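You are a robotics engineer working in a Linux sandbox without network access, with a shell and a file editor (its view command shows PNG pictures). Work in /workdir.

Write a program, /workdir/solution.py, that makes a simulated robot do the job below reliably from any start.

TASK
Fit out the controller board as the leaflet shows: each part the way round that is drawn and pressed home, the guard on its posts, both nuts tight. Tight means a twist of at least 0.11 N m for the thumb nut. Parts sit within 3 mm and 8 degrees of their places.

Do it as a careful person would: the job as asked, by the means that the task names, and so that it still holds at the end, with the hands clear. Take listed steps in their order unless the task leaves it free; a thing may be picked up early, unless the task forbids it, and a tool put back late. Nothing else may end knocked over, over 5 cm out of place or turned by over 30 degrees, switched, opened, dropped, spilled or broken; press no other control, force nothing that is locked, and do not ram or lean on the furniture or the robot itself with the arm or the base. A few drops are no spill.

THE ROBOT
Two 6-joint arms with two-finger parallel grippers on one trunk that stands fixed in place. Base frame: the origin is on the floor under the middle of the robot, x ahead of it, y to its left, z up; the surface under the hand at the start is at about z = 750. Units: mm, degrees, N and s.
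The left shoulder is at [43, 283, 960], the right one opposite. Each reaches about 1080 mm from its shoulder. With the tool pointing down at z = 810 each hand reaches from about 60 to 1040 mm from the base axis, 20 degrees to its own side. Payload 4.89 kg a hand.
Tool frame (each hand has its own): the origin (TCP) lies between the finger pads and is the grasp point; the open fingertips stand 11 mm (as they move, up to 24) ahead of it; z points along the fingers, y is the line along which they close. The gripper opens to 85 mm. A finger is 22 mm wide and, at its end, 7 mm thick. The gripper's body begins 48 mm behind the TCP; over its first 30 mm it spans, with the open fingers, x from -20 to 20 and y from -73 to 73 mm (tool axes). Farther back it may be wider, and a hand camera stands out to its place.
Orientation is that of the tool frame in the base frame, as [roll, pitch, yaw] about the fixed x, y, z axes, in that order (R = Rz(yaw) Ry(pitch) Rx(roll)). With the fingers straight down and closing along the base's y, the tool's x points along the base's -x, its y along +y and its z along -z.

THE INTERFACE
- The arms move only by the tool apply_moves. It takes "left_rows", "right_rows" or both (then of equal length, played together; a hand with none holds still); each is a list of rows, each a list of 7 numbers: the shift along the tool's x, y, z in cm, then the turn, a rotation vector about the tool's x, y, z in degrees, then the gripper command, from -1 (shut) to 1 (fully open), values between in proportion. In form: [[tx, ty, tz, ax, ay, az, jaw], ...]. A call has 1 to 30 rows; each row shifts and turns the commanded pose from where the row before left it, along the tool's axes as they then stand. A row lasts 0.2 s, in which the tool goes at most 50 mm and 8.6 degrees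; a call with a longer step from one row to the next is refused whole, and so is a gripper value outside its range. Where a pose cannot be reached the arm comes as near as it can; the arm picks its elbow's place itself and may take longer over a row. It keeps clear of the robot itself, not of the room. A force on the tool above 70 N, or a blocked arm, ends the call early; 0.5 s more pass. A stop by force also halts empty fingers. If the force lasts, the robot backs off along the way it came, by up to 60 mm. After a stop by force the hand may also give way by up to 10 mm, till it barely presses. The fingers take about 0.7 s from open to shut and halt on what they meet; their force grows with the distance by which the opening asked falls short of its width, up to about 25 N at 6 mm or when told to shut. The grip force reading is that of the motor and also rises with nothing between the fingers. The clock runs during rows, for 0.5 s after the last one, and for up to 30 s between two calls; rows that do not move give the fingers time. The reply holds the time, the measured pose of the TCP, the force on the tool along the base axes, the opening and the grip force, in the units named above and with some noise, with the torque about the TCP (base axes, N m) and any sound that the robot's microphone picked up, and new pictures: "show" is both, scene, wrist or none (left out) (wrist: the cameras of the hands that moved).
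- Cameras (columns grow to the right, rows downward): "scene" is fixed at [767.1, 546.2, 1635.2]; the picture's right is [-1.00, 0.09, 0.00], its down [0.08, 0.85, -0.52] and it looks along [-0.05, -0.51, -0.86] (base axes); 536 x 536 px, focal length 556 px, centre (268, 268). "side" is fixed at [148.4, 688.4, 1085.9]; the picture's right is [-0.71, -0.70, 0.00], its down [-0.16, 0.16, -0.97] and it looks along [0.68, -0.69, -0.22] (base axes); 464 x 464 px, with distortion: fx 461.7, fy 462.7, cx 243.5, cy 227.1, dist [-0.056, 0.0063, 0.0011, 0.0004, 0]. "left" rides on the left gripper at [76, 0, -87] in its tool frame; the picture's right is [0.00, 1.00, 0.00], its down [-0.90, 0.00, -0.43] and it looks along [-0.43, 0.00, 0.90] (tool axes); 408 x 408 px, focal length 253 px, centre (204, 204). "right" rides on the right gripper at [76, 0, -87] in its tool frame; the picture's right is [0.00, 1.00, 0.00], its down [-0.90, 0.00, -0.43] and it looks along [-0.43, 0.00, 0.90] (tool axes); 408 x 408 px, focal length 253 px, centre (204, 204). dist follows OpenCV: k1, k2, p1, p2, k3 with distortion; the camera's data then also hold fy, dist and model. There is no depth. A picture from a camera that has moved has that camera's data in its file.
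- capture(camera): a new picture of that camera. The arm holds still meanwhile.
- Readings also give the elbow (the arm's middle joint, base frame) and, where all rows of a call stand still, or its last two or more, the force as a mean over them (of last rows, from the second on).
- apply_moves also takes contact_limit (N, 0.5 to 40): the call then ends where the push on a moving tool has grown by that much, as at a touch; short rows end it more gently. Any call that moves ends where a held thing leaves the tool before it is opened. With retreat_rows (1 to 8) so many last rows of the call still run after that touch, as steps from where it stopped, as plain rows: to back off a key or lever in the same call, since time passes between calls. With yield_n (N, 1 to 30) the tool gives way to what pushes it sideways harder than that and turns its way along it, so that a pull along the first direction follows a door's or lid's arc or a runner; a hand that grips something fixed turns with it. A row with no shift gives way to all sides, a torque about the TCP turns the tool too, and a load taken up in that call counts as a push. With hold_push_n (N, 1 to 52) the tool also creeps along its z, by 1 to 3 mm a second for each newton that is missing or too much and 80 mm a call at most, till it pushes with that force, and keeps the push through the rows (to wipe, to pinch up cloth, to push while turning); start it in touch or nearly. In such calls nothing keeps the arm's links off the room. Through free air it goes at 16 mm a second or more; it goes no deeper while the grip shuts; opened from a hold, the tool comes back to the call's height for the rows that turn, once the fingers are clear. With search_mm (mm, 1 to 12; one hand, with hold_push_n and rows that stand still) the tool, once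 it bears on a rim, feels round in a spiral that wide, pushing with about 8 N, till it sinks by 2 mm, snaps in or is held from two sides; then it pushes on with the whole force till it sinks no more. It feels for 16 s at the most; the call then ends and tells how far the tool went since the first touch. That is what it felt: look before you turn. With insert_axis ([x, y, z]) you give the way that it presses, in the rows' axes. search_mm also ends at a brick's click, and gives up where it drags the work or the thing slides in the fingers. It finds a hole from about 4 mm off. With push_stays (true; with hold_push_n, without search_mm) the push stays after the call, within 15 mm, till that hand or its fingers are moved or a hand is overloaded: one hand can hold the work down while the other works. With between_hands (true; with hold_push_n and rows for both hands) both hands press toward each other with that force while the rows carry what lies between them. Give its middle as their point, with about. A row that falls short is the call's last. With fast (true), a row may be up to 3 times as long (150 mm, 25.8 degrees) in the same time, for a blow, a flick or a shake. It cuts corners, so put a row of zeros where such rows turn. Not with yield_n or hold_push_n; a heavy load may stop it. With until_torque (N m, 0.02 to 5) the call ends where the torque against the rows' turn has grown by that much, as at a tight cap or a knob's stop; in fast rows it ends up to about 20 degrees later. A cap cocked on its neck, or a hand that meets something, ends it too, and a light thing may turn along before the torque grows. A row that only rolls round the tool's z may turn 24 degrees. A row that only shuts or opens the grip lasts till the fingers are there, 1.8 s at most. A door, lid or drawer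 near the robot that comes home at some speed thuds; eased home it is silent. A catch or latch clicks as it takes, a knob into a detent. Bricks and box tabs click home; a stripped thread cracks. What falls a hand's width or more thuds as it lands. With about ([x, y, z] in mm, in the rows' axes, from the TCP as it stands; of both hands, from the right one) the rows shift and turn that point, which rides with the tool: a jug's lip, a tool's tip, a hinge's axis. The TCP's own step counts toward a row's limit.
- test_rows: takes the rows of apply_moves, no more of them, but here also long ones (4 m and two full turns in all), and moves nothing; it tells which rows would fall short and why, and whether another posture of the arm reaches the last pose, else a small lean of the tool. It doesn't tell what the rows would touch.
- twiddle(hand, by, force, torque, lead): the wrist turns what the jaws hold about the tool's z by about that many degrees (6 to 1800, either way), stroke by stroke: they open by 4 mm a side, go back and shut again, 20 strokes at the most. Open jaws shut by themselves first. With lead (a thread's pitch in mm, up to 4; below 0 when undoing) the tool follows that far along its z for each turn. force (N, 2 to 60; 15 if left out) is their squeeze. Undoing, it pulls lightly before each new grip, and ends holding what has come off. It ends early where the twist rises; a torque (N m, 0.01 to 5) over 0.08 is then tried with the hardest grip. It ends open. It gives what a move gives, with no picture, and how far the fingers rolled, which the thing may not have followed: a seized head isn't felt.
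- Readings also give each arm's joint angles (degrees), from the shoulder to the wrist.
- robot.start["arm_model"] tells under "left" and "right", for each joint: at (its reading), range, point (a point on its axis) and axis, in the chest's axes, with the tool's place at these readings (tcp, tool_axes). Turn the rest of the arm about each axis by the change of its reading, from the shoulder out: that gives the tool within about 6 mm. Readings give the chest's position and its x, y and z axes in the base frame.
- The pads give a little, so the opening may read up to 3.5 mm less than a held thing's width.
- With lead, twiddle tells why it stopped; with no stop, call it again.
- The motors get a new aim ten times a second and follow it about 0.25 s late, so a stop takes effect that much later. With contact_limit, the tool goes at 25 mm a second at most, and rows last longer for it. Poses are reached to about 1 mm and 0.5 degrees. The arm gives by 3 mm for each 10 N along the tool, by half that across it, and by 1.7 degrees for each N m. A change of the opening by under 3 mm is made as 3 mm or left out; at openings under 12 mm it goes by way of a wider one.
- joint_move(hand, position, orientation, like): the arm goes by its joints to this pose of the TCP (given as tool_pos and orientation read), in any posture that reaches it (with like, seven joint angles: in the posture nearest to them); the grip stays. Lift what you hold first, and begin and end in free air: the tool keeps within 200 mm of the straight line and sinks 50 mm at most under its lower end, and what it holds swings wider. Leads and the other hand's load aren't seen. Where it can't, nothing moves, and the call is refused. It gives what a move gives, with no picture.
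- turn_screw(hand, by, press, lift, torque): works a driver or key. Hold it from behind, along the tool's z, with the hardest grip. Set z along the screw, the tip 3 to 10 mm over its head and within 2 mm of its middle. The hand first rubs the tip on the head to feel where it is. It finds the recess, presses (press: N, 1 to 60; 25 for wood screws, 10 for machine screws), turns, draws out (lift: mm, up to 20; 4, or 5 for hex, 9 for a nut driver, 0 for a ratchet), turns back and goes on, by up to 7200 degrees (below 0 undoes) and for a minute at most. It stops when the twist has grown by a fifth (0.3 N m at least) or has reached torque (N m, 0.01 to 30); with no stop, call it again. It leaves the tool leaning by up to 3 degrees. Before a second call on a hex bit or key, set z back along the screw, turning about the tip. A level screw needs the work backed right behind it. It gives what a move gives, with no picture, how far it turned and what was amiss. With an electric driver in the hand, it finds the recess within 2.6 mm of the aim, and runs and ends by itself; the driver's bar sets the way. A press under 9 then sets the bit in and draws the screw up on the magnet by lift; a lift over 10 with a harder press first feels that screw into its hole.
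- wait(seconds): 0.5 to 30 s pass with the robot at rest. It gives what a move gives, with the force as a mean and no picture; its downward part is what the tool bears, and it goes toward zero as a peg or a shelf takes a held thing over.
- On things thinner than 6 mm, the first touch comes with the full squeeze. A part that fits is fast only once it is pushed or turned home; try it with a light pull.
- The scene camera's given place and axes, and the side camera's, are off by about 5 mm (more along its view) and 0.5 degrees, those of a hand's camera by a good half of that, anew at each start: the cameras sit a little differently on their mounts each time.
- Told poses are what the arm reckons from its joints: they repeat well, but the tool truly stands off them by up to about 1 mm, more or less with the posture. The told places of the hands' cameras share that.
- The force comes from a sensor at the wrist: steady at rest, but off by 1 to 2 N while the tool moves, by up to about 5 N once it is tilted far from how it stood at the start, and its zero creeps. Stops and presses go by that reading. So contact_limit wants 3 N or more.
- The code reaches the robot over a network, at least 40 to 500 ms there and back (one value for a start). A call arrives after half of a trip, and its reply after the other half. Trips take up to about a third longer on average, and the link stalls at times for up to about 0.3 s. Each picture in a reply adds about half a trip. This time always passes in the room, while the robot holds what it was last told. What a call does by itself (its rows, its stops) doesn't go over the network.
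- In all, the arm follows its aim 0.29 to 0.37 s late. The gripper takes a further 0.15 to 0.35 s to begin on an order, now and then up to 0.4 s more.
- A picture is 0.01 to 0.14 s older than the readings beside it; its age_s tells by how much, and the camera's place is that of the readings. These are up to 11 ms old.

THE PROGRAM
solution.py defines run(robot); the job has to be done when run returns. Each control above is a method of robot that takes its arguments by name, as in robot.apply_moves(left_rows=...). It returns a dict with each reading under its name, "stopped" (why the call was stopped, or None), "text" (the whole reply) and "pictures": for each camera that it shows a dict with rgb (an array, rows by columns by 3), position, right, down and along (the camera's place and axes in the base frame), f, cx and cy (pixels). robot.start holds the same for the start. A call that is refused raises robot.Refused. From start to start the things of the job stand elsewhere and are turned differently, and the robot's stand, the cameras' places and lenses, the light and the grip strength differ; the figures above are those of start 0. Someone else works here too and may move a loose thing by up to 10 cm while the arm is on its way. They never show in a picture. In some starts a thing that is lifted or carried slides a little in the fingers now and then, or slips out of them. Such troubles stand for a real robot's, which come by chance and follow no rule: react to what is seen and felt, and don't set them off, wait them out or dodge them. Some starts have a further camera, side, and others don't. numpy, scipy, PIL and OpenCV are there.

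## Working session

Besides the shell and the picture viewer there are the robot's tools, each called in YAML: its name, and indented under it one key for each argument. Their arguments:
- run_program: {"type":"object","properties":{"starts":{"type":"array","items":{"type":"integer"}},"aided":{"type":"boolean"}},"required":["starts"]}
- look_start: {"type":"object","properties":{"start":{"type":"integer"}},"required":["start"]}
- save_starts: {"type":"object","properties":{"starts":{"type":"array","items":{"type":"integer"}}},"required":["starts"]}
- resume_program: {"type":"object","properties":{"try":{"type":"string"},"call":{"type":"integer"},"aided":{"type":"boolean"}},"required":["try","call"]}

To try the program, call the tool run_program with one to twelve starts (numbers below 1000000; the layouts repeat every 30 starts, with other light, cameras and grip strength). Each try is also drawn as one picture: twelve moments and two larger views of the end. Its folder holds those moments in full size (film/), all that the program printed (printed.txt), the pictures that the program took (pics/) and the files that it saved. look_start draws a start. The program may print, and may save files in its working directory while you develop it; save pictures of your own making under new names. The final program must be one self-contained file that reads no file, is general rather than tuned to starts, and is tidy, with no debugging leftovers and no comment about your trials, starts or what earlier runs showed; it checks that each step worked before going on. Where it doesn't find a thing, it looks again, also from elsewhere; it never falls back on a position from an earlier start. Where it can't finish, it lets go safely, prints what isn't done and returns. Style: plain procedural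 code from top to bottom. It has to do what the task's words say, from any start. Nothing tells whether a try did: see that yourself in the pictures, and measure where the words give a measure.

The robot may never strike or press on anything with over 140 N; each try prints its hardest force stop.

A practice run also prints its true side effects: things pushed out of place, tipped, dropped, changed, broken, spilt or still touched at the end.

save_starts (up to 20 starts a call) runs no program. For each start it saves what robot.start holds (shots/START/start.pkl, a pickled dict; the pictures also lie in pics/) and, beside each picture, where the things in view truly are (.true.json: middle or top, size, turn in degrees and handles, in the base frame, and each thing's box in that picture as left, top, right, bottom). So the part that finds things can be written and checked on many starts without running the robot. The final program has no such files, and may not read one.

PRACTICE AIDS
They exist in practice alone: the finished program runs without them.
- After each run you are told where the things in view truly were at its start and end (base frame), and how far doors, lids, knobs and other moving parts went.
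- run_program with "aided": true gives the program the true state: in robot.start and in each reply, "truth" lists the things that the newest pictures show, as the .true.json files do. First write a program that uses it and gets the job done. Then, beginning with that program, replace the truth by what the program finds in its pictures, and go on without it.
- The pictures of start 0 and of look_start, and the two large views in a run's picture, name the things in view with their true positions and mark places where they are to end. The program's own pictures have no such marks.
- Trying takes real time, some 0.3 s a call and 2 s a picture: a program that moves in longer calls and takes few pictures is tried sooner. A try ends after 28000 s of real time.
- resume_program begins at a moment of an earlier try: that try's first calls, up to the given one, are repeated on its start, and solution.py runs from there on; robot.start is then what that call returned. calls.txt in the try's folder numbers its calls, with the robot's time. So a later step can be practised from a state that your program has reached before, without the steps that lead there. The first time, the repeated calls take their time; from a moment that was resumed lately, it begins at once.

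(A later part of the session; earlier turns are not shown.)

```bash
cd /workdir; cat dev/p7_job.py
```

```text
def grasp(hand, part, T, way, extra):
    """From a little way behind: closes in on the part at T and shuts the fingers on it."""
    goal = T @ way.grip
    slide(hand, backed(goal, 22), 5)
    met = creep(hand, goal, 5)
    short = (inv(tool(hand)) @ goal)[2, 3]
    if not met and short > 0.55:
        met = creep(hand, backed(tool(hand), -short - 0.2), 5)
    if met: note("closed in", met, round(short, 2), (inv(goal) @ tool(hand))[:3, 3], opening(hand))
    if short < 2:
        move(hand, jaw=way.width - 1, still=2)
        move(hand, jaw=0, still=2)
        note("shut", opening(hand), way.width, S.last[hand + "_gripper_force"], S.last[hand + "_wrist_force"])
    if short >= 2 or not (3 if way.rough else way.width - 2.5) < opening(hand) < way.width + 1.8:
        move(hand, jaw=way.width + extra)
        slide(hand, backed(goal, 30))
        raise Setback(f"the fingers did not get hold of the {part.kind}")
    part.in_hand, part.width = inv(way.grip), opening(hand) if way.rough else way.width
    part.in_hand[[0, 2], 3] += (inv(tool(hand)) @ goal)[[0, 2], 3]
    S.held[hand] = part


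def check_held(hand):
    part = S.held[hand]
    if not -2.5 < opening(hand) - part.width < 2.5:
        raise Setback(f"the {part.kind} has slipped")


def pick(part, way):
    """Takes a part from where it lies, after a last look at it."""
    S.tag = "pick " + part.kind
    hand = way.hand
    rest(OTHER[hand], middle_of(part))
    travel(hand, backed(part.T @ way.spun @ way.grip, 30), jaw=way.width + way.extra, show="wrist")
    view = snap(hand)
    follow_kit([view], middle_of(part), S.kit)
    fit = glance(view, part, part.T, lattice(1.5, 0.5) @ np.eye(3), 0.2)
    if fit.score < 0.25 and fit.share < 0.15:
        raise Setback(f"the {part.kind} is not where it was")
    grasp(hand, part, fit.T @ way.spun, way, way.extra)
    slide(hand, shifted(tool(hand), (24 + 8 * (part.kind == "guard")) * EZ), 4)
    check_held(hand)


def stays(fit, T):
    """Whether a fit lies at T, as nearly as the two arms agree."""
    return apart(fit.kind, fit.T, T) < 5 and np.linalg.norm(middle_of(fit) - carry(T, S.shape[fit.kind].middle)) < 2


def present(hand, B):
    """Holds the part out to the other hand, which looks at it from round the pose B (in the part's frame) and measures how it is held."""
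    part, other = S.held[hand], OTHER[hand]
    S.tag = "present " + part.kind
    shape = S.shape[part.kind]
    T = meeting(part.kind, hand, inv(part.in_hand), B, part.width)
    if T is None:
        raise Setback(f"the hands cannot meet at the {part.kind}")
    rest(other)
    travel(hand, T @ inv(part.in_hand))
    check_held(hand)
    G, S.jaw[other], poses = tool(hand), 85, []
    obstacles = around(other)
    for x, y in ((-55, 45), (-55, -45), (10, 0)):
        tries = (T @ B @ pose([x * f, y * f, -back]) for back in range(15, 100, 12) for f in (1, 0.6))
        poses.append(next((U for U in tries if reachable(other, U) and clearance(other, [U], obstacles) > 8), None))
    views = [with_kit(view, lying()) for view in look(other, poses)]
    if len(views) < 2:
        raise Setback(f"the {part.kind} cannot be seen in the hand")
    if wrong_way_round(views, part.kind, G @ part.in_hand):
        note("TURNED ROUND")
        part.in_hand = part.in_hand @ HALF_TURN
    T = G @ part.in_hand
    fit = polish(views, part.kind, T)
    if fit.share < 0.3 or not stays(fit, T):
        swung = [nudged(T, carry(T, shape.middle), np.r_[0, 0, 0, G[:3, 1] * np.radians(a)]) for a in range(-90, 91, 10)]
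        starts = best_starts(views, part.kind, swung, lattice(12, 2, G[:3, [0, 2]].T), 3)
        fit = max([fit] + [polish(views, part.kind, U) for U in starts], key=lambda fit: fit.score * (1 + 0.3 * stays(fit, T)))
    note("other hand sees", (middle_of(fit) - carry(T, shape.middle)) @ G[:3, :3], np.degrees(rotvec(fit.T[:3, :3] @ T[:3, :3].T)) @ G[:3, :3], "score", round(fit.score, 2), round(fit.share, 2))
    remember(views, fit)
    if fit.share < 0.1:
        raise Setback(f"the {part.kind} does not show in the hand")
    # The pads keep the part square to them: it can only have swung about their axis.
    swing = rotvec(G[:3, :3].T @ fit.T[:3, :3] @ part.in_hand[:3, :3].T)[1]
    if part.kind in ROUND:
        was, now = part.in_hand[:3, 2], fit.T[:3, 2] @ G[:3, :3]
        swing = np.arctan2(np.cross(was, now)[1], was @ now)
    middle = carry(part.in_hand, shape.middle)
    off = carry(inv(G), middle_of(fit)) - middle
    seen = nudged(part.in_hand, middle, np.r_[off * (1, 0, 1), EY * swing])
    part.in_hand = nudged(part.in_hand, middle, np.r_[0, 0, 0, EY * swing / 2]) if stays(fit, T) else seen
    return shifted(G @ seen, off[1] * G[:3, 1])


def present_grip(hand):
    return SimpleNamespace(grip=inv(S.held[hand].in_hand), width=S.held[hand].width, hand=hand, rough=False, cost=0)


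def examine(hand):
    """Has the other hand's camera measure how the part sits in this one's fingers."""
    part = S.held[hand]
    A, middle = inv(part.in_hand), S.shape[part.kind].middle
    for x in (A[:3, 1], -A[:3, 1], -A[:3, 2], A[:3, 2]):
        for z in (A[:3, 0], -A[:3, 0]):
            B = pose(middle - 45 * z, axes(z, x))
            if meeting(part.kind, hand, A, B, part.width) is not None:
                present(hand, B)
                rest(OTHER[hand])
                return
    raise Setback(f"the {part.kind} cannot be shown to the other hand")


def hand_over(giver):
    """Passes the part to the other hand, in a grip that brings it nearer to being seated."""
    part, taker, shown = S.held[giver], OTHER[giver], None
    for _ in range(4):
        pair = takeover(part, [present_grip(giver)], 0.5, 2)
        if pair is None:
            raise Setback(f"the other hand cannot take the {part.kind}")
        take = pair[1]
        if shown is not None and np.linalg.norm(rotvec((inv(shown) @ part.in_hand @ take.grip)[:3, :3])) < 0.6:
            break
        shown = part.in_hand @ take.grip
        T = present(giver, take.grip)
    S.tag = "take " + part.kind
    note("take", take.width, take.grip[:3, 2], carry(take.grip, 24 * EZ), round(take.cost, 1))
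    width = part.width
    travel(taker, backed(T @ take.grip, 28), jaw=take.width + 9)
    check_held(giver)
    grasp(taker, part, T, take, 9)
    S.held[giver] = None
    move(giver, jaw=width + 8)
    withdraw(giver, 45)
    check_held(taker)
    rest(giver)


def load(hand):
    return S.last[hand + "_wrist_force"][2] - S.unloaded


def bear(hand, force, floor):
    """Goes down step by step until the hand bears on something with that force, or is at the height of the floor."""
    trace = []
    for _ in range(16):
        if load(hand) > force - 1.5 or tool(hand)[2, 3] < floor:
            break
        move(hand, [shifted(tool(hand), -np.clip((force - load(hand)) / 3, 1.3, 3) * EZ)])
        trace.append("%.1f:%.0f%s" % (tool(hand)[2, 3] - floor - 3, load(hand), "*" * S.snaps))
    note("   bear", *trace)


def ease(hand):
    """Takes the hand's weight off what it presses on."""
    for _ in range(4):
        if load(hand) > 3.5:
            move(hand, [shifted(tool(hand), max(1.2, (load(hand) - 1) / 3) * EZ)])


def press_home(hand, part):
    """Presses on a part's top with the shut fingertips."""
    top, options = carry(part.T, CROWN[part.kind]), []
    for yaw in range(0, 360, 30):
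        for lean in (0, 5, 10, 20):
            R = turn(np.cross(top - (60, SIDE[hand] * 420, 0), EZ), lean) @ turn(EZ, yaw) @ DOWN
            T = pose(top - tip(0) * R[:, 2] + 9 * abs(R[2, 0]) * EZ + 7 * abs(R[2, 1]) * EZ, R)
            if least_gap(blocks(hand_spans(2, 0)), T[None], nearby(room(part), top))[0] > 2:
                cost = lean + strain(hand, T, 15, 10) + np.linalg.norm(rotvec(R.T @ tool(hand)[:3, :3]))
                options.append(SimpleNamespace(T=T, cost=cost))
    if not cheapest(options):
        raise Setback(f"the {part.kind} cannot be pressed")
    T = cheapest(options)[0].T
    travel(hand, shifted(T, (LEAD[part.kind] + 6) * EZ), jaw=0)
    slide(hand, shifted(T, 6 * EZ), 3)
    S.unloaded, S.snaps = S.last[hand + "_wrist_force"][2], 0
    bear(hand, 33, T[2, 3] - 3)
    proud = tool(hand)[2, 3] - T[2, 3]
    note("pressed", round(proud, 2), round(slant(T)), S.last[hand + "_wrist_force"])
    ease(hand)
    withdraw(hand, 40)
    if proud > 0.5 and not S.snaps:
        raise Setback(f"the {part.kind} does not go home")


def tighten(hand):
    """Runs the held nut down its stud until the twist has risen. Says whether it has."""
    for _ in range(5):
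        S.last = S.robot.twiddle(hand=hand, by=1800, force=15, torque=0.16, lead=0.8)
        S.jaw[hand] = opening(hand)
        note("twiddle", S.last["stopped"], S.last.get("fingers rolled"), carry(inv(S.K), tool(hand)[:3, 3]), S.last[hand + "_wrist_force"])
        if S.last["stopped"]:
            return "torque" in S.last["stopped"]
    return False


def insert(hand, goal):
    """Lowers the held part into its place. Where it lands beside its holes, it is tried a little to each side. Says whether it is in."""
    part = S.held[hand]
    lead, pinned = LEAD[part.kind], part.kind in CROWN
    force = np.clip(0.75 * S.last[hand + "_gripper_force"], 14, 20) if pinned else 6
    sideways = axes(EZ, goal[:3, 0])[:, :2]
    for aside in [(0, 0), (0, 0), (1.1, 0), (-1.1, 0), (0, 1), (0, -1), (2.2, 0), (-2.2, 0)][:8 if pinned else 2]:
        home_in(hand, shifted(goal, sideways @ aside + (lead + 2) * EZ), carry(part.in_hand, -lead * EZ))
        S.unloaded, S.snaps = S.last[hand + "_wrist_force"][2], 0
        note("homed", aside, (tool(hand)[:3, 3] - goal[:3, 3]), np.degrees(rotvec(tool(hand)[:3, :3] @ goal[:3, :3].T)), round(force, 1))
        bear(hand, force, goal[2, 3] - 3)
        if not pinned and tool(hand)[2, 3] - goal[2, 3] > lead - 2.3:
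            move(hand, still=4, hold_push_n=8, search_mm=3, insert_axis=list(map(float, -tool(hand)[2, :3])))
        off = tool(hand)[:3, 3] - goal[:3, 3]
        ease(hand)
        if S.snaps or off[2] < (3 if part.kind == "guard" else lead - 2.3):
            note("IN", part.kind, off)
            return True
        note("MISSED", part.kind, off)
        check_held(hand)
    return False


def let_go(hand, back):
    """Opens the fingers a little and draws the hand back along them."""
    width, S.held[hand] = S.held[hand].width, None
    move(hand, jaw=width + 8)
    withdraw(hand, back)
    q = joints(hand, tool(hand))
    if q is not None and abs(q[5]) > 166:
        slide(hand, tool(hand) @ pose(R=turn(EZ, 18 * SIDE[hand] * np.sign(q[5]))))


def sits(hand, part):
    """Looks whether a part that was let go is in its place."""
    move(hand, jaw=max(opening(hand), 45), show="wrist")
    view = snap(hand)
    follow_kit([view], middle_of(part), S.board)
    fit = glance(view, part, part.T, lattice(4, 0.5), 0.5)
    return fit.off < 1.7 and fit.share > 0.12


def seat(hand, local, sure):
    """Sets the held part into its place on the kit. Says whether it did; if not, the part is still held."""
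    part = S.held[hand]
    S.tag = "seat " + part.kind
    kind, lead = part.kind, LEAD[part.kind]
    travel(hand, shifted(S.K @ local, (lead + 7) * EZ) @ inv(part.in_hand), show="wrist")
    check_held(hand)
    view = snap(hand)
    if not follow_kit([view], carry(S.K, local[:3, 3]), S.board):
        note("BOARD UNSEEN")
    fit = glance(view, part, tool(hand) @ part.in_hand, lattice(5, 0.5, EY[None]), 0.7)
    if fit.share > 0.12 and fit.off < (3 if sure else 1.2):
        part.in_hand = inv(tool(hand)) @ fit.T
    elif not sure:
        return False
    goal = S.K @ local @ inv(part.in_hand)
    if not insert(hand, shifted(goal, test_error(kind))):
        slide(hand, shifted(goal, (lead + 8) * EZ), 4)
        return False
    fast = tighten(hand) if kind == "nut" else S.snaps or kind == "guard"
    part.T = S.K @ local
    let_go(hand, 45)
    if kind in CROWN and not (fast and sits(hand, part)):
        press_home(hand, part)
        fast = sits(hand, part)
    elif kind not in CROWN:
        fast = fast and sits(hand, part)
    if not fast:
        raise Setback(f"the {kind} does not sit right")
    note("SEATED", kind, truth_near(middle_of(part)), "wanted", middle_of(part))
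    part.fitted = True
    return True


def nearly_seated(part):
    """Whether a loose part already stands in its holes or on its posts."""
    place = S.K @ pose(next_place(part.kind))
    off = middle_of(part) - carry(place, S.shape[part.kind].middle)
    return np.hypot(off[0], off[1]) < 1.6 and -2 < off[2] < {"guard": 2, "nut": 6}.get(part.kind, 4.5) and apart(part.kind, part.T, place) < 8


def finish(part):
    """Presses home or tightens a part that already stands in its place."""
    ways = seats(part, grips(part.kind))
    if not ways:
        raise Setback(f"the {part.kind} cannot be reached")
    way, height = ways[0], part.T[2, 3]
    rest(OTHER[way.hand])
    part.T = S.K @ way.local
    if part.kind in CROWN:
        press_home(way.hand, part)
    elif part.kind == "nut":
        T = shifted(part.T, max(0, height - part.T[2, 3]) * EZ)
        travel(way.hand, backed(T @ way.grip, 30), jaw=way.width + 8)
        grasp(way.hand, part, T, way, 8)
        tight = tighten(way.hand)
        let_go(way.hand, 45)
        if not (tight and sits(way.hand, part)):
            raise Setback("the nut does not get tight")
    note("FINISHED", part.kind, truth_near(middle_of(part)), "wanted", middle_of(part))
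    part.fitted = True


def put_down(hand, choice, kind=None):
    """Lays the held part down on a free spot; if it is of the kind to be fitted next, so that it can be fitted from there."""
    part = S.held[hand]
    S.tag = "put down " + part.kind
    ways = rests(hand, choice)
    if not ways:
        raise Setback(f"there is no room to lay the {part.kind} down")
    trials = ways[:2] + ways[2::len(ways) // 5 + 1] if part.kind == kind else []
    way = next((way for way in trials if whole_way(changed(part, T=way.T), 1)), ways[0])
    rest(OTHER[hand], way.T[:3, 3])
    travel(hand, shifted(way.G, 28 * EZ))
    creep(hand, shifted(way.G, -3 * EZ), 4)
    note("put down", middle_of(changed(part, T=way.T)), tool(hand)[:3, 3] - way.G[:3, 3], ways.index(way))
    part.T = way.T
    let_go(hand, 45)


def bring(hand):
    """Gets the held part into its place, by way of the other hand if this one's grip does not do for that."""
    part, sure = S.held[hand], False
    for _ in range(6):
        ways = [way for way in seats(part, [present_grip(hand)], 2) if way.hand == hand]
        if not ways:
            hand_over(hand)
            hand, sure = OTHER[hand], False
        elif seat(hand, ways[0].local, sure):
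            return
        elif sure:
            break
        else:
            examine(hand)
            sure = True
    raise Setback(f"the {part.kind} does not go in")


def recover(choice):
    """After a setback: lays down what is still held and gets both hands clear."""
    for hand in sorted(HANDS, key=lambda hand: S.held[hand] is not None):
        part = S.held[hand]
        if part and opening(hand) < 1.5:
            forget(part)
            S.held[hand] = None
        S.jaw[hand] = 0 if S.held[hand] else opening(hand)
        if clearance(hand, [tool(hand)], around(hand)) < 3:
            if S.held[hand]:
                slide(hand, shifted(tool(hand), 30 * EZ), 5)
            else:
                withdraw(hand, 35)
        if S.held[hand]:
            put_down(hand, choice)
        rest(hand)


def shove(part):
    """Pushes a part a little way towards free room."""
    ways = shoves(part)
    if not ways:
        raise Setback(f"there is no room for the fingers at the {part.kind}")
    way = ways[min(5 * max(0, part.tries - 2), len(ways) - 1)]
    note("NUDGE", part.kind, way.hand, way.ahead, slant(way.T), round(way.cost, 1))
    rest(OTHER[way.hand], middle_of(part))
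    travel(way.hand, backed(way.T, 30), jaw=0)
    if not creep(way.hand, way.T, 5):
        creep(way.hand, shifted(way.T, 14 * way.ahead), 7)
        part.T = shifted(part.T, way.ahead * max(0, (tool(way.hand) - way.T)[:3, 3] @ way.ahead - 2))
    withdraw(way.hand, 35)


def make_room(part, kind):
    """Moves a part that cannot be fitted from where it lies to a free spot, or else a neighbour that is in the fingers' way."""
    way = any_pick(part, room(part))
    for other in sorted(lying(part), key=lambda other: gaps(boxes_of(other), boxes_of(part), 60).min())[:3]:
        if way is None and not other.fitted and any_pick(part, room(part, other)):
            inspect(other)
            way = any_pick(other, room(other))
            part = other if way else part
    if way is None:
        return shove(part)
    note("STAGING", part.kind, way.hand, way.rough, way.width, way.extra, round(way.cost, 1))
    pick(part, way)
    put_down(way.hand, part.tries, kind)


def on_board(part):
    return (np.abs(carry(inv(S.K), middle_of(part))[:2]) < (68, 113)).all()


def fit_next(kind):
    """Fits one part of this kind, trying anew after setbacks. What has fallen onto the board is dealt with first. Says whether it did."""
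    searches = 0
    for attempt in range(12):
        try:
            if attempt:
                recover(attempt)
            while S.lost or searches < 3 and not any(part.kind == kind and not part.fitted for part in S.parts):
                searches += not S.lost
                survey(searches > 0)
            loose = [part for part in S.parts if not part.fitted and (part.kind == kind or on_board(part) and part.tries < 2)]
            if not loose:
                return False
            part = min(loose, key=lambda part: (not on_board(part), part.tries, -part.score))
            part.tries += 1
            inspect(part)
            if part.kind == kind and nearly_seated(part):
                finish(part)
                return True
            if part.tries % 4 == 0 and kind != "guard" and not on_board(part):
                shove(part)
                continue
            way = part.kind == kind and whole_way(part, 2 if part.T[2, 2] < -0.7 or part.tries > 2 else 1)
            if way:
                note("plan", kind, way.hand, way.width, way.extra, way.grip[:3, 2], carry(way.grip, 24 * EZ), round(way.cost, 1))
                pick(part, way)
                bring(way.hand)
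                return True
            if on_board(part) or all(other.tries for other in loose):
                make_room(part, kind)
        except (Setback, S.robot.Refused) as trouble:
            note("SETBACK", kind, trouble)
    return False
```

```bash
cd /workdir; cat dev/geo.py dev/swatch.py dev/p2_models.py dev/p4_motion.py
```

```text
import functools, math, time, pickle
from types import SimpleNamespace
import cv2
import numpy as np
from scipy.spatial.transform import Rotation

HANDS = ("left", "right")
SIDE = {"left": 1, "right": -1}
OTHER = {"left": "right", "right": "left"}
EX, EY, EZ = np.eye(3)
DOWN = np.diag([-1.0, 1.0, -1.0])
HALF_TURN = np.diag([-1.0, -1.0, 1.0, 1.0])
S = SimpleNamespace()

def changed(record, **changes):
    return SimpleNamespace(**{**vars(record), **changes})

def unit(v):
    v = np.asarray(v, float)
    return v / math.sqrt(v @ v)

def cross(a, b):
    return np.array([a[1] * b[2] - a[2] * b[1], a[2] * b[0] - a[0] * b[2], a[0] * b[1] - a[1] * b[0]])

def spin(vector):
    return cv2.Rodrigues(np.asarray(vector, float))[0]

def turn(axis, degrees):
    return spin(unit(axis) * np.radians(degrees))

def rotvec(R):
    return Rotation.from_matrix(R).as_rotvec()

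def angle(a, b):
    return np.degrees(np.arccos(np.clip(unit(a) @ unit(b), -1, 1)))

def axes(z, x):
    z = unit(z)
    x = unit(x - z * (np.asarray(x) @ z))
    return np.array([x, cross(z, x), z]).T

def pose(p=(0, 0, 0), R=np.eye(3)):
    T = np.eye(4)
    T[:3, :3], T[:3, 3] = R, p
    return T

def inv(T):
    return pose(-T[:3, :3].T @ T[:3, 3], T[:3, :3].T)

def carry(T, points):
    return np.asarray(points) @ T[:3, :3].T + T[:3, 3]

def shifted(T, d):
    return pose(T[:3, 3] + d, T[:3, :3])

def joints(hand, T):
    mirror = np.array([1.0, SIDE[hand], 1.0])
    z, x = T[:3, 2] * mirror, T[:3, 0] * mirror
    wrist = T[:3, 3] * mirror - 242 * z - (60, 420, 960)
    radius = np.hypot(wrist[0], wrist[1])
    if radius < 250:
        return None
    yaw = np.arctan2(wrist[1], wrist[0]) + np.arcsin(134 / radius)
    out = np.array([np.cos(yaw), np.sin(yaw), 0])
    across = np.array([-out[1], out[0], 0])
    link = np.array([-z[2] * across[1], z[2] * across[0], z[0] * across[1] - z[1] * across[0]])
    sine = np.linalg.norm(link)
    if sine < 1e-3:
        return None
    link /= sine
    fore = wrist - 100 * link
    u, v = fore @ out, fore[2]
    bend = (u * u + v * v - 425**2 - 392**2) / (2 * 425 * 392)
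    if abs(bend) >= 1 or v < -90:
        return None
    elbow = np.arccos(bend)
    shoulder = np.arctan2(u, v) - np.arctan2(392 * np.sin(elbow), 425 + 392 * bend)
    pitch = (np.degrees(shoulder + elbow - np.arctan2(-link[2], link @ out)) + 76) % 360 - 76
    roll = np.arctan2(cross(link, x) @ z, -link @ x)
    q = np.degrees([-yaw, shoulder, elbow, 0, np.arctan2(sine, -z @ across), roll])
    q[3] = pitch
    return q

def reachable(hand, T, elbow=14, roll=169):
    q = joints(hand, T)
    return q is not None and q[2] > elbow and q[1] < 105 and -55 < q[3] < 255 and 18 < q[4] < 162 and abs(q[5]) < roll

def tip(width):
    return np.sqrt(57.15**2 - (width / 2 - 5.5) ** 2) - 33.0

def blocks(spans, T=np.eye(4)):
    """Boxes given as (x0, x1, y0, y1, z0, z1) in the frame T, as rows of middle, half size and axes."""
    s = np.array(spans, float).reshape(-1, 3, 2)
    return np.hstack([carry(T, s.mean(2)), np.abs(s[:, :, 1] - s[:, :, 0]) / 2, np.tile(T[:3, :3].ravel(), (len(s), 1))])

def spread(boxes, poses):
    """The boxes, given in a frame, at each of these poses of the frame: poses x boxes x 15."""
    R, p = poses[:, None, :3, :3], poses[:, None, :3, 3]
    middles = (R @ boxes[:, :3, None])[..., 0] + p
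    turns = (R @ boxes[:, 6:].reshape(-1, 3, 3)).reshape(len(poses), -1, 9)
    return np.concatenate([middles, np.broadcast_to(boxes[:, 3:6], middles.shape), turns], 2)


def hand_spans(width, narrow=None):
    t, w = tip(width), width / 2
    n = w if narrow is None else narrow / 2
    lead = max(t, tip(2 * n))
    spans = []
    for s in (1, -1):
        spans += [(-11, 11, s * n, s * (w + 7), t - 37, lead), (-8, 8, s * (n + 6), s * (w + 13), t - 42, lead - 6),
                  (-19, 19, s * n, s * (w + 32), t - 58, lead - 37)]
    reach = min(w + 55, 76)
    return spans + [(-20, 20, -reach, reach, -100, max(t - 58, -48)), (-42, 42, -44, 44, -290, -100),
                    (38, 100, -24, 24, -128, -83), (-59, -35, -24, 24, -123, -83)]

def gaps(A, B, far=25.0):
    """Lower bounds of the distances between all boxes of A and all of B (below 0: they overlap)."""
    d = B[None, :, :3] - A[:, None, :3]
    RA, RB = A[:, 6:].reshape(-1, 3, 3), B[:, 6:].reshape(-1, 3, 3)
    ea, eb = np.einsum("nij,nj->ni", np.abs(RA), A[:, 3:6]), np.einsum("nij,nj->ni", np.abs(RB), B[:, 3:6])
    out = (np.abs(d) - ea[:, None] - eb[None]).max(2)
    i, j = np.nonzero(out < far)
    if len(i):
        a, b = RA[i].transpose(0, 2, 1), RB[j].transpose(0, 2, 1)
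        mixed = np.cross(a[:, :, None], b[:, None]).reshape(-1, 9, 3)
        size = np.linalg.norm(mixed, axis=2, keepdims=True)
        tests = np.concatenate([a, b, np.where(size > 1e-3, mixed / np.maximum(size, 1e-3), a[:, :1])], 1)
        reach = (np.abs(tests @ RA[i]) * A[i, None, 3:6]).sum(2) + (np.abs(tests @ RB[j]) * B[j, None, 3:6]).sum(2)
        out[i, j] = np.maximum(out[i, j], (np.abs(tests @ d[i, j][:, :, None])[:, :, 0] - reach).max(1))
    return out

def line(hand, A, B, step=45.0, swing=8.0):
    """Poses from A (left out) to B: straight, with the wrist rolling the way that its range allows."""
    qa, qb = joints(hand, A), joints(hand, B)
    tilt = angle(A[:3, 2], B[:3, 2])
    pivot = np.cross(A[:3, 2], B[:3, 2])
    pivot = unit(pivot) if tilt > 1e-3 else EZ
    twist = np.degrees(rotvec((turn(pivot, tilt) @ A[:3, :3]).T @ B[:3, :3])[2])
    if qa is not None and qb is not None:
        wanted = -SIDE[hand] * (qb[5] - qa[5])
        twist += 360 * round((wanted - twist) / 360)
    count = max(1, int(np.ceil(max(np.linalg.norm(B[:3, 3] - A[:3, 3]) / step, np.hypot(tilt, twist) / swing))))
    return [pose(A[:3, 3] + (B[:3, 3] - A[:3, 3]) * f, turn(pivot, tilt * f) @ A[:3, :3] @ turn(EZ, twist * f))
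            for f in np.arange(1, count + 1) / count]

def read_pose(reply, hand):
    return pose(reply[hand + "_tool_pos"], Rotation.from_euler("xyz", reply[hand + "_orientation"], degrees=True).as_matrix())
SWATCHES = {
    "mat": "182125 27333a 28343b 32414a 3d4e5a 495f6e 4b6271 536b7c 546c7d 597386 5d788b 68879c 69879c 6b8a9f 7394aa 7799b0 7a9cb3 7c9fb7 7da0b8 86a2b6",
    "table": "55310d 523318 905519 b87025 b97127 bd7321 c07625 d38222 d38324 d28329 c98139 da8a2d e59635 f3a944 e0a46d f8ba56 f6cb6f f7e392 efd3b2 f0efef",
    "black": "080e09 0a0b0c 0c0b0c 0c0e11 121110 352115 242424 26312a 292e2c 343333 363536 373737 383738 393839 3a3a3a 3a3d3f 453b37 3e3d3e 434243 525152",
    "case": "15191c 1e1a1a 392214 26282b 342822 2f2f30 523117 2d343a 383838 3e3e3e 484647 4b4647 554945 505154 684e3f 5d5b5c 6c6b6b 828181 a4a1a1 d0cfcf",
    "plug": "081b0a 0f2619 0f2b17 0f3016 22280d 172c15 223217 1f3f22 1d4625 2e6c3c 387f47 3f8c4f 508249 429052 439353 449554 459756 469957 60ae6e 92c799",
    "pcb": "122917 13321d 123f23 253b2a 2b4427 3c4926 374337 186439 13683a 1d6238 235f39 1e6d3f 2f603f 1a7542 256c40 2f6b44 675924 487455 789a82 99aa9a",
    "purple": "170e20 1e172a 22122d 261526 231728 20152d 2a1b25 311f26 352425 3c2d25 3e3440 4d3069 543870 613f82 644087 6e4594 73489a 7a5688 795998 9f8bb1",
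    "navy": "132345 1c2640 30333f 1c2f58 1b3b78 3a4464 24417e 354877 274f9c 585a64 2151a6 315197 3f5996 62687e 616e93 5b70a6 7989b4 96a3c6 abb3cd dcdfe9",
    "red": "3f2327 501c1e 5f1716 454344 a82821 d22a1f d12b20 d62d22 e4382e e63a30 e63a30 e73c32 e83d34 e83f35 e7473e ec4f47 ef5951 f05c54 e9726c eba6a2",
    "blue": "0b1a36 153563 484d69 325081 2d6fc2 3275c8 4786d6 3989e4 3a8be6 3b8de8 3b8de8 3d90eb 3e91eb 5e8ed4 4ea5f7 59b0fa 5fb5fa 7bbaf2 ceccd0 c1e1f9",
    "orange": "27140b 3c1d0d 2c2322 3f2922 592b11 672f0c 543120 61341c bf6b32 d67320 d77627 d9792c e58739 d99363 e99851 f4a552 f3ba71 f3cf92 c5c7c8 f0e4c3",
    "yellow": "44330e 38282b 45371a 553f0b 463724 775d1a 997715 c19a10 b7942b cba417 bf9d36 d2ab20 d4ae23 d3ae2b d8b535 f1dd4d edd860 dec681 faf690 fcf9ef",
    "brass": "2a280f 3c3310 323527 4f3b0f 3e3d21 634a15 7a4008 574d22 684e17 724b18 6c5119 7a5c1e 846422 856522 776436 987529 be963b e4d67c d9d0a4 f7f3e6",
    "post": "14320e 103511 0d3b16 1b390e 243d0c 283d0b 2d3c0b 2a4516 3a410e 3a440f 3e410e 403f0e 453e10 463f10 3f4a15 464813 504212 524212 3c4e1c 56471c",
    "metal": "153221 1e2429 2b2e27 3d3c35 47443b 624b36 4b5d4e 575b56 5f5c55 73665d 6b6963 70736e 7b7872 868681 8c8d89 838c94 949490 b2b1ae c9c7c5 e3e3e6",
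    "white": "352112 30343f 4f5053 4d4f58 67574c 69686a 747371 7e7973 d0cbc4 ded9d2 e5e1db e6e2dc e7e3de e9e5e1 eeeae8 f0eff0 f0f0f2 f1f2f8 f1f3fa f0f7ff",
    "wood": "2a1e12 1f2325 2b251a 262521 2b271d 322c1e 3f3420 715f42 798385 b2986d b69c71 c5ab7d cab082 ccb183 d5bc8d e0c99a ebdeb0 eee8bd e7e4c9 e1e2d9",
    "pins": "23170d 2e1f0b 1f2423 272923 30291d 253043 4a3a16 3f302e 4f4227 764d1a 5b564c 675c45 5b5d5c 63476b 545d64 856532 826e39 988857 a69d7e a7a498",
    "bore": "060201 050402 030405 0a0601 100601 140401 0b0c05 0d0d04 120b01 110e03 1e0b01 1e0e01 191203 241402 231803 2d1f04 432504 4d380f 896815 8e7d55",
    "pad": "0e0c0b 1c1510 121b15 1e150f 25170c 1c1815 1c1c1a 27211c 262420 352e26 393734 585148 54544f 695543 908c81 c2bdb0",
    "other": "131312 1e272b 322b23 145931 363533 372347 285732 6d4116 445b44 475b66 af6a1c 726a5b a37950 c68032 6b8695 c0bdb2",
}
def box(x, y, dx, dy, z0, z1, *kind):
    return (x - dx / 2, x + dx / 2, y - dy / 2, y + dy / 2, z0, z1, *kind)


def pair(x, y, *rest):
    return [box(x, y, *rest), box(-x, -y, *rest)]


MAT_HEIGHT, SEAT, SHOULDER = 754, 21.6, 43.8
AREA = (-190, 125, -390, 410)
SYMMETRIC, ROUND = ("plug", "red fuse", "blue fuse", "guard"), ("knob", "nut")
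PARTS = {
    "driver": [box(0, 0, 20.8, 15.6, 2.4, 4, "purple"), box(3, 0, 13, 10.2, 4, 17, "metal"), box(-7.7, 0, 4.9, 5.9, 4, 8, "yellow"),
               *pair(0, 6.35, 20, 2.4, 0, 2.4, "black"), *pair(0, 6.35, 18.8, 1, -6, 0, "pins")],
    "display": [box(0, 0, 27.8, 27.8, 2.4, 4, "pcb"), box(2.1, 0, 21, 19.7, 4, 8.4, "black"), box(10.4, 0, 4.4, 19.7, 8.3, 8.5, "yellow"),
                *pair(0, 12, 10, 2.4, 0, 2.4, "black"), *pair(0, 12, 8.6, 1, -6, 0, "pins")],
    "processor": [box(0, 0, 19, 44.8, 2.4, 4, "navy"), box(0, -5, 12.3, 18, 4, 7.8, "metal"), box(0, 18.5, 8.9, 7.9, 4, 7.8, "white"),
                  *pair(7.6, 0, 2.4, 37.8, 0, 2.4, "black"), *pair(7.6, 0, 1, 36.6, -6, 0, "pins")],
    "plug": [box(0, 0, 11.8, 19.6, 0, 15.7, "plug"), *pair(0, 5, 5.8, 3.6, -7, 0, "plug"), *pair(0, 5, 5.6, 5.6, 15.7, 16.1, "metal", "round")],
    "red fuse": [box(0, 0, 18.8, 5.3, 0, 12.1, "red"), *pair(4.7, 0, 5.3, 0.7, -6.8, 0, "metal")],
    "blue fuse": [box(0, 0, 18.8, 5.3, 0, 12.1, "blue"), *pair(4.7, 0, 5.3, 0.7, -6.8, 0, "metal")],
    "relay": [box(0, 0, 15.2, 22.4, 0, 24.6, "case"), box(0, 7.9, 15, 6.4, 24.6, 24.7, "orange"), box(0, 7.8, 10, 6, 24.7, 26.9, "orange"),
              box(0, 6, 6.2, 0.9, -8, 0, "metal"), box(0, -6, 4.6, 0.9, -8, 0, "metal")],
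    "knob": [box(0, 0, 19.4, 19.4, 0.5, 15.5, "orange", "round"), box(0, 0, 6, 6, 0.3, 1, "bore", "round")],
    "nut": [box(0, 0, 19, 19, 3.3, 11.8, "brass", "round"), box(0, 0, 10, 10, 0, 3.3, "brass", "round"), box(0, 0, 5.5, 5.5, 11, 12, "bore", "round")],
    "guard": [box(0, 0, 30, 166, 0, 4, "white"), *pair(0, 72, 5.7, 5.7, 3, 4.05, "other", "round"), box(0, 0, 12, 15, 3, 4.05, "other"),
              *pair(0, 40, 12, 15, 3, 4.05, "other")],
}
# Which of its directions can point up when a part rests on a flat surface.
UPS = dict.fromkeys(PARTS, [EZ, -EZ, EX, -EX, EY, -EY])
UPS.update(driver=[EZ, -EZ, (-1, 0, 0.1), (1, 0, -0.58), (0, 1, -0.23), (0, -1, -0.23)], knob=[EZ, -EZ], nut=[EZ, -EZ], guard=[EZ],
           display=[EZ, -EZ, (0.65, 0, 1), (-0.65, 0, 1), (0, 1, 0.25), (0, -1, 0.25)])
SOCKETS = {"driver": [(6, 68), (6, 28), (6, -12)], "display": [(-40, 12)], "processor": [(-40, 72)], "plug": [(50, 68), (50, 28), (50, -12)],
           "red fuse": [(-40, -28)], "blue fuse": [(-40, -55)], "relay": [(46, -86), (5, -86)]}
SOCKET_SIZE = {"driver": (25.2, 19.8), "display": (16.1, 30.7), "processor": (22.1, 43.2), "plug": (14.4, 22.4), "red fuse": (22.1, 9.3),
               "blue fuse": (22.1, 9.3), "relay": (17.3, 25.1)}
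HOLDERS = {"plug": [(44, y, 18, 26) for y in (285, 230, 175)], "driver": [(-16, 285, 29, 23.7), (-16, 230, 23.7, 29), (-16, 175, 29, 23.7)],
           "display": [(-78, 270, 20, 34.5)], "processor": [(-78, 190, 47, 26)], "relay": [(42, -175, 21, 29), (-18, -175, 29, 21)],
           "red fuse": [(-80, -175, 26, 13)], "blue fuse": [(-80, -230, 26, 13)]}
POSTS = [(6, 100), (6, -44)]
BOARD = [box(0, 0, 146, 236, 0, 5.2, "metal"), box(0, 0, 130, 220, 11, 12.6, "pcb"), box(-40, -92, 13, 13, 12.6, 21, "metal"),
         box(-40, -92, 6, 6, 21, 32, "metal", "round"),
         *[box(x, y, *SOCKET_SIZE[kind], 12.6, SEAT, "plug" if kind == "plug" else "black") for kind in SOCKETS for x, y in SOCKETS[kind]],
         *[box(x, y, 9, 9, 12.6, SHOULDER, "post", "round") for x, y in POSTS], *[box(x, y, 5, 5, SHOULDER, 55, "metal", "round") for x, y in POSTS]]
BENCH = [box(132, 100, 600, 1400, -30, -4, "table"), box(-368, 100, 400, 1400, -30, -4, "pad"),
         *[box(-20, 0, *size, -4, 0, "mat") for size in ((200, 618), (193, 633), (178, 640))],
         *[box(*holder, 0, 10.7, "black") for kind in HOLDERS for holder in HOLDERS[kind]],
         box(45, -275, 6, 60, 0, 12, "wood"), box(-45, -275, 6, 60, 0, 12, "wood"), *pair(76, 0, 3.3, 143, 0, 8, "wood"), *pair(0, 121.3, 89, 3.3, 0, 8, "wood")]
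USUAL_EVIDENCE = {"driver": 700, "display": 1100, "processor": 900, "plug": 1100, "red fuse": 700, "blue fuse": 600, "relay": 1400, "knob": 800,
                  "nut": 700, "guard": 10000}
BEYOND = [(150, 400, -700, 700, -4, 60), (105, 150, -700, -270, -4, 0)]
LEAFLET = pose([85, 0, 0], turn(EY, 19))
ORDER = ["driver"] * 3 + ["display", "processor"] + ["plug"] * 3 + ["red fuse", "blue fuse", "relay", "relay", "knob", "guard", "nut", "nut"]
# Where the fingers may pinch a part: the axis along which they close, the block between them, a cost.
PINCHES = {
    "driver": [(1, box(3, 0, 13, 10.2, 4, 17), 0), (0, box(3, 0, 13, 10.2, 8, 17), 2), (0, box(0, 0, 20.8, 15.6, 0, 4), 0),
               (1, box(0, 0, 20.8, 15.6, 0, 4), 0)],
    "display": [(1, box(0, 0, 27.8, 27.8, 1, 4), 0), (0, box(0, 0, 27.8, 27.8, 1, 4), 1), (1, box(2.1, 0, 21, 19.7, 4, 8.4), 1)],
    "processor": [(0, box(0, 0, 19, 44.8, 1, 4), 0), (1, box(0, 0, 19, 44.8, 2, 4), 2), (0, box(0, -5, 12.3, 18, 4, 7.8), 2)],
    "plug": [(axis, box(0, 0, 12, 20, 0, 15.7), 0) for axis in (0, 1)] + [(2, box(0, 0, 6, 14, -7, 16), 4)],
    "red fuse": [(axis, box(0, 0, 19, 5.5, 0, 12.1), 0) for axis in (0, 1)] + [(2, box(0, 0, 15, 4, -7, 12.1), 4)],
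    "relay": [(axis, box(0, 0, 15.5, 22.6, 0, 24.6), 0) for axis in (0, 1)],
    "knob": [(1, box(0, 0, 4, 19.6, 0.5, 15.5), 0), (0, box(0, 0, 19.6, 4, 0.5, 15.5), 0), (2, box(0, 0, 14, 14, 0, 16), 4)],
    "nut": [(1, box(0, 0, 4, 19.4, 3.3, 11.8), 0), (0, box(0, 0, 19.4, 4, 3.3, 11.8), 0), (2, box(0, 0, 8, 8, 0, 12), 4)],
    "guard": [(0, box(0, 0, 30, 30, 0, 4), 0)],
}
PINCHES["blue fuse"] = PINCHES["red fuse"]
PLACES = {kind: [(x, y, SEAT) for x, y in SOCKETS[kind]] for kind in SOCKETS}
PLACES.update(knob=[(-40, -92, 22)], guard=[(6, 28, SHOULDER)], nut=[(x, y, SHOULDER + 4) for x, y in POSTS])
LEAD = {"driver": 6, "display": 6, "processor": 6, "plug": 7, "red fuse": 7, "blue fuse": 7, "relay": 8, "knob": 10, "guard": 12, "nut": 8.7}
CROWN = {"driver": (3, 0, 17), "display": (0, 0, 8.4), "processor": (0, 0, 7.8), "plug": (0, 0, 16), "red fuse": (0, 0, 12.1),
         "blue fuse": (0, 0, 12.1), "relay": (0, -5, 24.6), "knob": (0, 0, 15.5)}

GUARD_RESTS = [(-5, -275, 12), (-5, -294, 12), (12, 175, 10.7), (12, 230, 10.7), (12, -175, 10.7)]
class Setback(Exception):
    """A step did not work out."""


def tool(hand):
    return read_pose(S.last, hand)


def opening(hand):
    return S.last[hand + "_width"]


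def move(hand, path=(), jaw=None, still=1, show=None, **options):
    """Takes a hand through these poses and lets it settle. Gives the reason of a stop, if there was one."""
    S.jaw[hand] = float(np.clip(S.jaw[hand] if jaw is None else jaw, 0, 85))
    T, rows = tool(hand), []
    for U in path:
        step, T = inv(T) @ U, U
        rows.append([*step[:3, 3] / 10, *np.degrees(rotvec(step[:3, :3]))])
    rows = [[*map(float, row), S.jaw[hand] / 42.5 - 1] for row in rows + [[0] * 6] * still]
    for i in range(0, len(rows), 30):
        if show and i + 30 >= len(rows):
            options["show"] = show
        S.last = S.robot.apply_moves(**{hand + "_rows": rows[i:i + 30]}, **options)
        S.snaps += any(words.startswith("heard") and "snap" in words for words in S.last["text"].splitlines())
        if S.last["stopped"]:
            break
    return S.last["stopped"]


def slide(hand, goal, step=10, **options):
    return move(hand, line(hand, tool(hand), goal, step, 6), **options)


def creep(hand, goal, limit):
    """Goes straight to the goal by ever shorter steps. Says whether it met that much force on the way."""
    start, left = tool(hand), [0.0]
    distance = np.linalg.norm(goal[:3, 3] - start[:3, 3])
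    while left[-1] < distance:
        left.append(left[-1] + np.clip(left[-1] / 6, 1.1, 4))
    path = [shifted(goal, (start - goal)[:3, 3] * rest / left[-1]) for rest in left[-2::-1]]
    return bool(move(hand, path, contact_limit=limit))


def home_in(hand, goal, point):
    """Meets a near pose closely, as judged at this point of the tool. The arm ignores tiny steps, so each try comes from further up."""
    for _ in range(3):
        above = shifted(goal, 2.5 * EZ)
        move(hand, line(hand, tool(hand), above, 5, 3) + [above, goal])
        if np.linalg.norm((carry(tool(hand), point) - carry(goal, point))[:2]) < 0.4:
            return


def backed(T, distance):
    return shifted(T, -distance * T[:3, 2])


def lying(*leave_out):
    return [part for part in S.parts if not any(part is other for other in (*leave_out, *S.held.values()))]


def hand_boxes(hand, T):
    """The hand at T with what it holds, as boxes."""
    own = blocks(hand_spans(max(opening(hand), S.jaw[hand]), min(opening(hand), 85 if S.held[hand] else S.jaw[hand])), T)
    part = S.held[hand]
    return own if part is None else np.vstack([own, blocks(S.shape[part.kind].spans, T @ part.in_hand)])


def room(*leave_out):
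    """All that stands on the table, as boxes: the kit, the leaflet, the things behind it and the parts."""
    boxes = [blocks(S.kit.spans, S.K), blocks(S.leaflet.spans, S.K @ LEAFLET), blocks(BEYOND, S.K)]
    return np.vstack(boxes + [boxes_of(part) for part in lying(*leave_out)])


def around(hand):
    """All that this hand has to keep clear of."""
    return np.vstack([room(), hand_boxes(OTHER[hand], tool(OTHER[hand]))])


def clearance(hand, path, obstacles):
    """How near the hand comes to the obstacles along these poses (below 0 also where the arm cannot reach)."""
    here = tool(hand)
    if not all(reachable(hand, T, 6, 176) or np.abs((T - here) @ np.diag([200, 200, 200, 1])).max() < 21 for T in path):
        return -99
    return gaps(spread(hand_boxes(hand, np.eye(4)), np.array(path)).reshape(-1, 15), obstacles, 13).min()


def route(hand, A, B, obstacles, heights=(0, 70, 100, 140, 190)):
    """A free way from A to B: straight if it can be, else up, across and down. None if there is none."""
    tight = [min(6, clearance(hand, [T], obstacles) - 1) for T in (A, B)]
    for height in heights if min(tight) > -4 else ():
        for lean in range(3 if height else 1):
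            rises = [max(0, S.K[2, 3] + height - T[2, 3]) * bool(height) for T in (A, B)]
            a, b = [shifted(T, rise * (EZ, EZ - 0.6 * EX, -T[:3, 2])[lean]) for T, rise in zip((A, B), rises)]
            legs = [(A, a, tight[0]), (a, b, 12 if any(rises) else min(tight)), (b, B, tight[1])]
            legs = [leg for leg in legs if not np.allclose(leg[0], leg[1])]
            if all(clearance(hand, line(hand, T, U, 10, 5), obstacles) > margin for T, U, margin in legs):
                return [V for T, U, margin in legs for V in line(hand, T, U, 45 if margin > 5 else 20) + [U]][:-1]
    return None


def detour(hand, A, B, obstacles):
    """A free way from A to B through a pose of ease over the kit, feeling out a way up from either end. None if there is none."""
    hub, dice, halves = pose([S.K[0, 3] - 130, S.K[1, 3] / 2 + SIDE[hand] * 120, 930], DOWN), np.random.default_rng(int(S.last["time"])), []
    for T in (A, B):
        for attempt in range(40):
            via = nudged(T, T[:3, 3], min(attempt / 8, 1) * dice.normal([-15, 10 * SIDE[hand], 35, 0, 0, 0], [20, 20, 15, 0.15, 0.15, 0.3]))
            first = route(hand, T, via, obstacles, [0])
            second = None if first is None else route(hand, via, hub, obstacles, [0, 100, 170])
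            if second is not None:
                halves.append([T, *first, via, *second])
                break
    return halves[0][1:] + [hub] + halves[1][::-1] if len(halves) == 2 else None


def travel(hand, goal, jaw=None, show=None):
    """Brings a hand to the goal through free air."""
    S.jaw[hand] = S.jaw[hand] if jaw is None else jaw
    obstacles = around(hand)
    if opening(hand) > S.jaw[hand] + 5 and not S.held[hand] and clearance(hand, [goal], obstacles) < 7:
        move(hand, still=2)
    path = route(hand, tool(hand), goal, obstacles)
    path = detour(hand, tool(hand), goal, obstacles) if path is None else path
    if path is None:
        raise Setback(f"the {hand} hand finds no free way")
    stop = move(hand, path, show=show)
    if stop:
        raise Setback(f"the {hand} hand was stopped: {stop}")
    if np.linalg.norm(tool(hand)[:3, 3] - goal[:3, 3]) > 6:
        raise Setback(f"the {hand} hand fell short")


def withdraw(hand, distance):
    """Draws a hand back along its fingers, as far as the arm's reach allows."""
    while distance > 15 and not reachable(hand, backed(tool(hand), distance), 9, 180):
        distance -= 5
    slide(hand, backed(tool(hand), distance), 8)


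def rest_pose(hand, work=(0, 0, 0)):
    """Where a hand waits: on its own side, and well away from the place where the other one works."""
    side = SIDE[hand]
    return pose([S.K[0, 3] - 190, side * max(400 + side * S.K[1, 3] / 2, side * work[1] + 300, side * tool(OTHER[hand])[1, 3] + 250), 950], DOWN)


def rest(hand, work=(0, 0, 0)):
    goal = rest_pose(hand, work)
    off = tool(hand)[:3, 3] - goal[:3, 3]
    if max(abs(off[0]), abs(off[2]), -SIDE[hand] * off[1]) > 10:
        travel(hand, goal)


def snap(hand):
    """The hand camera's present view, with the fingers and the other hand masked."""
    if hand not in S.last["pictures"]:
        S.last = {**S.last, **S.robot.capture(camera=hand)}
    view = make_view(S.last["pictures"][hand], tool(hand) @ S.mount[hand], S.gain[hand])
    view.tool = tool(hand)
    return paint(view, [(fingers(opening(h)), tool(h)) for h in HANDS])


def viewpoint(hand, goal, pivot):
    """The goal pose, leaned back about the pivot and raised as far as reach and room demand, with a cost for that."""
    obstacles = around(hand)
    across = np.cross(pivot - (60, SIDE[hand] * 420, 0), EZ)
    for rise, lean in sorted(((r, a) for r in range(0, 61, 12) for a in range(0, 41, 5)), key=sum):
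        T = shifted(nudged(goal, pivot, np.r_[0, 0, 0, unit(across) * np.radians(lean)]), rise * EZ)
        if reachable(hand, T, 22) and clearance(hand, [T], obstacles) > 10:
            return rise + lean, T
    return 150, None


def look(hand, poses):
    """Views from these poses, as far as the hand gets there."""
    views = []
    for T in poses:
        if T is not None:
            travel(hand, T, show="wrist")
            views.append(snap(hand))
    return views


def camera_over(hand, place, yaw, offset):
    """The upright tool pose, turned by yaw on the kit, that puts the camera at this offset from a place."""
    R = S.K[:3, :3] @ turn(EZ, yaw)
    return pose(place + R @ offset - R @ DOWN @ S.mount[hand][:3, 3], R @ DOWN)


def with_kit(view, parts=()):
    return paint(view, [(S.kit, S.K), (S.leaflet, S.K @ LEAFLET)] + [(S.shape[part.kind], part.T) for part in parts])
```

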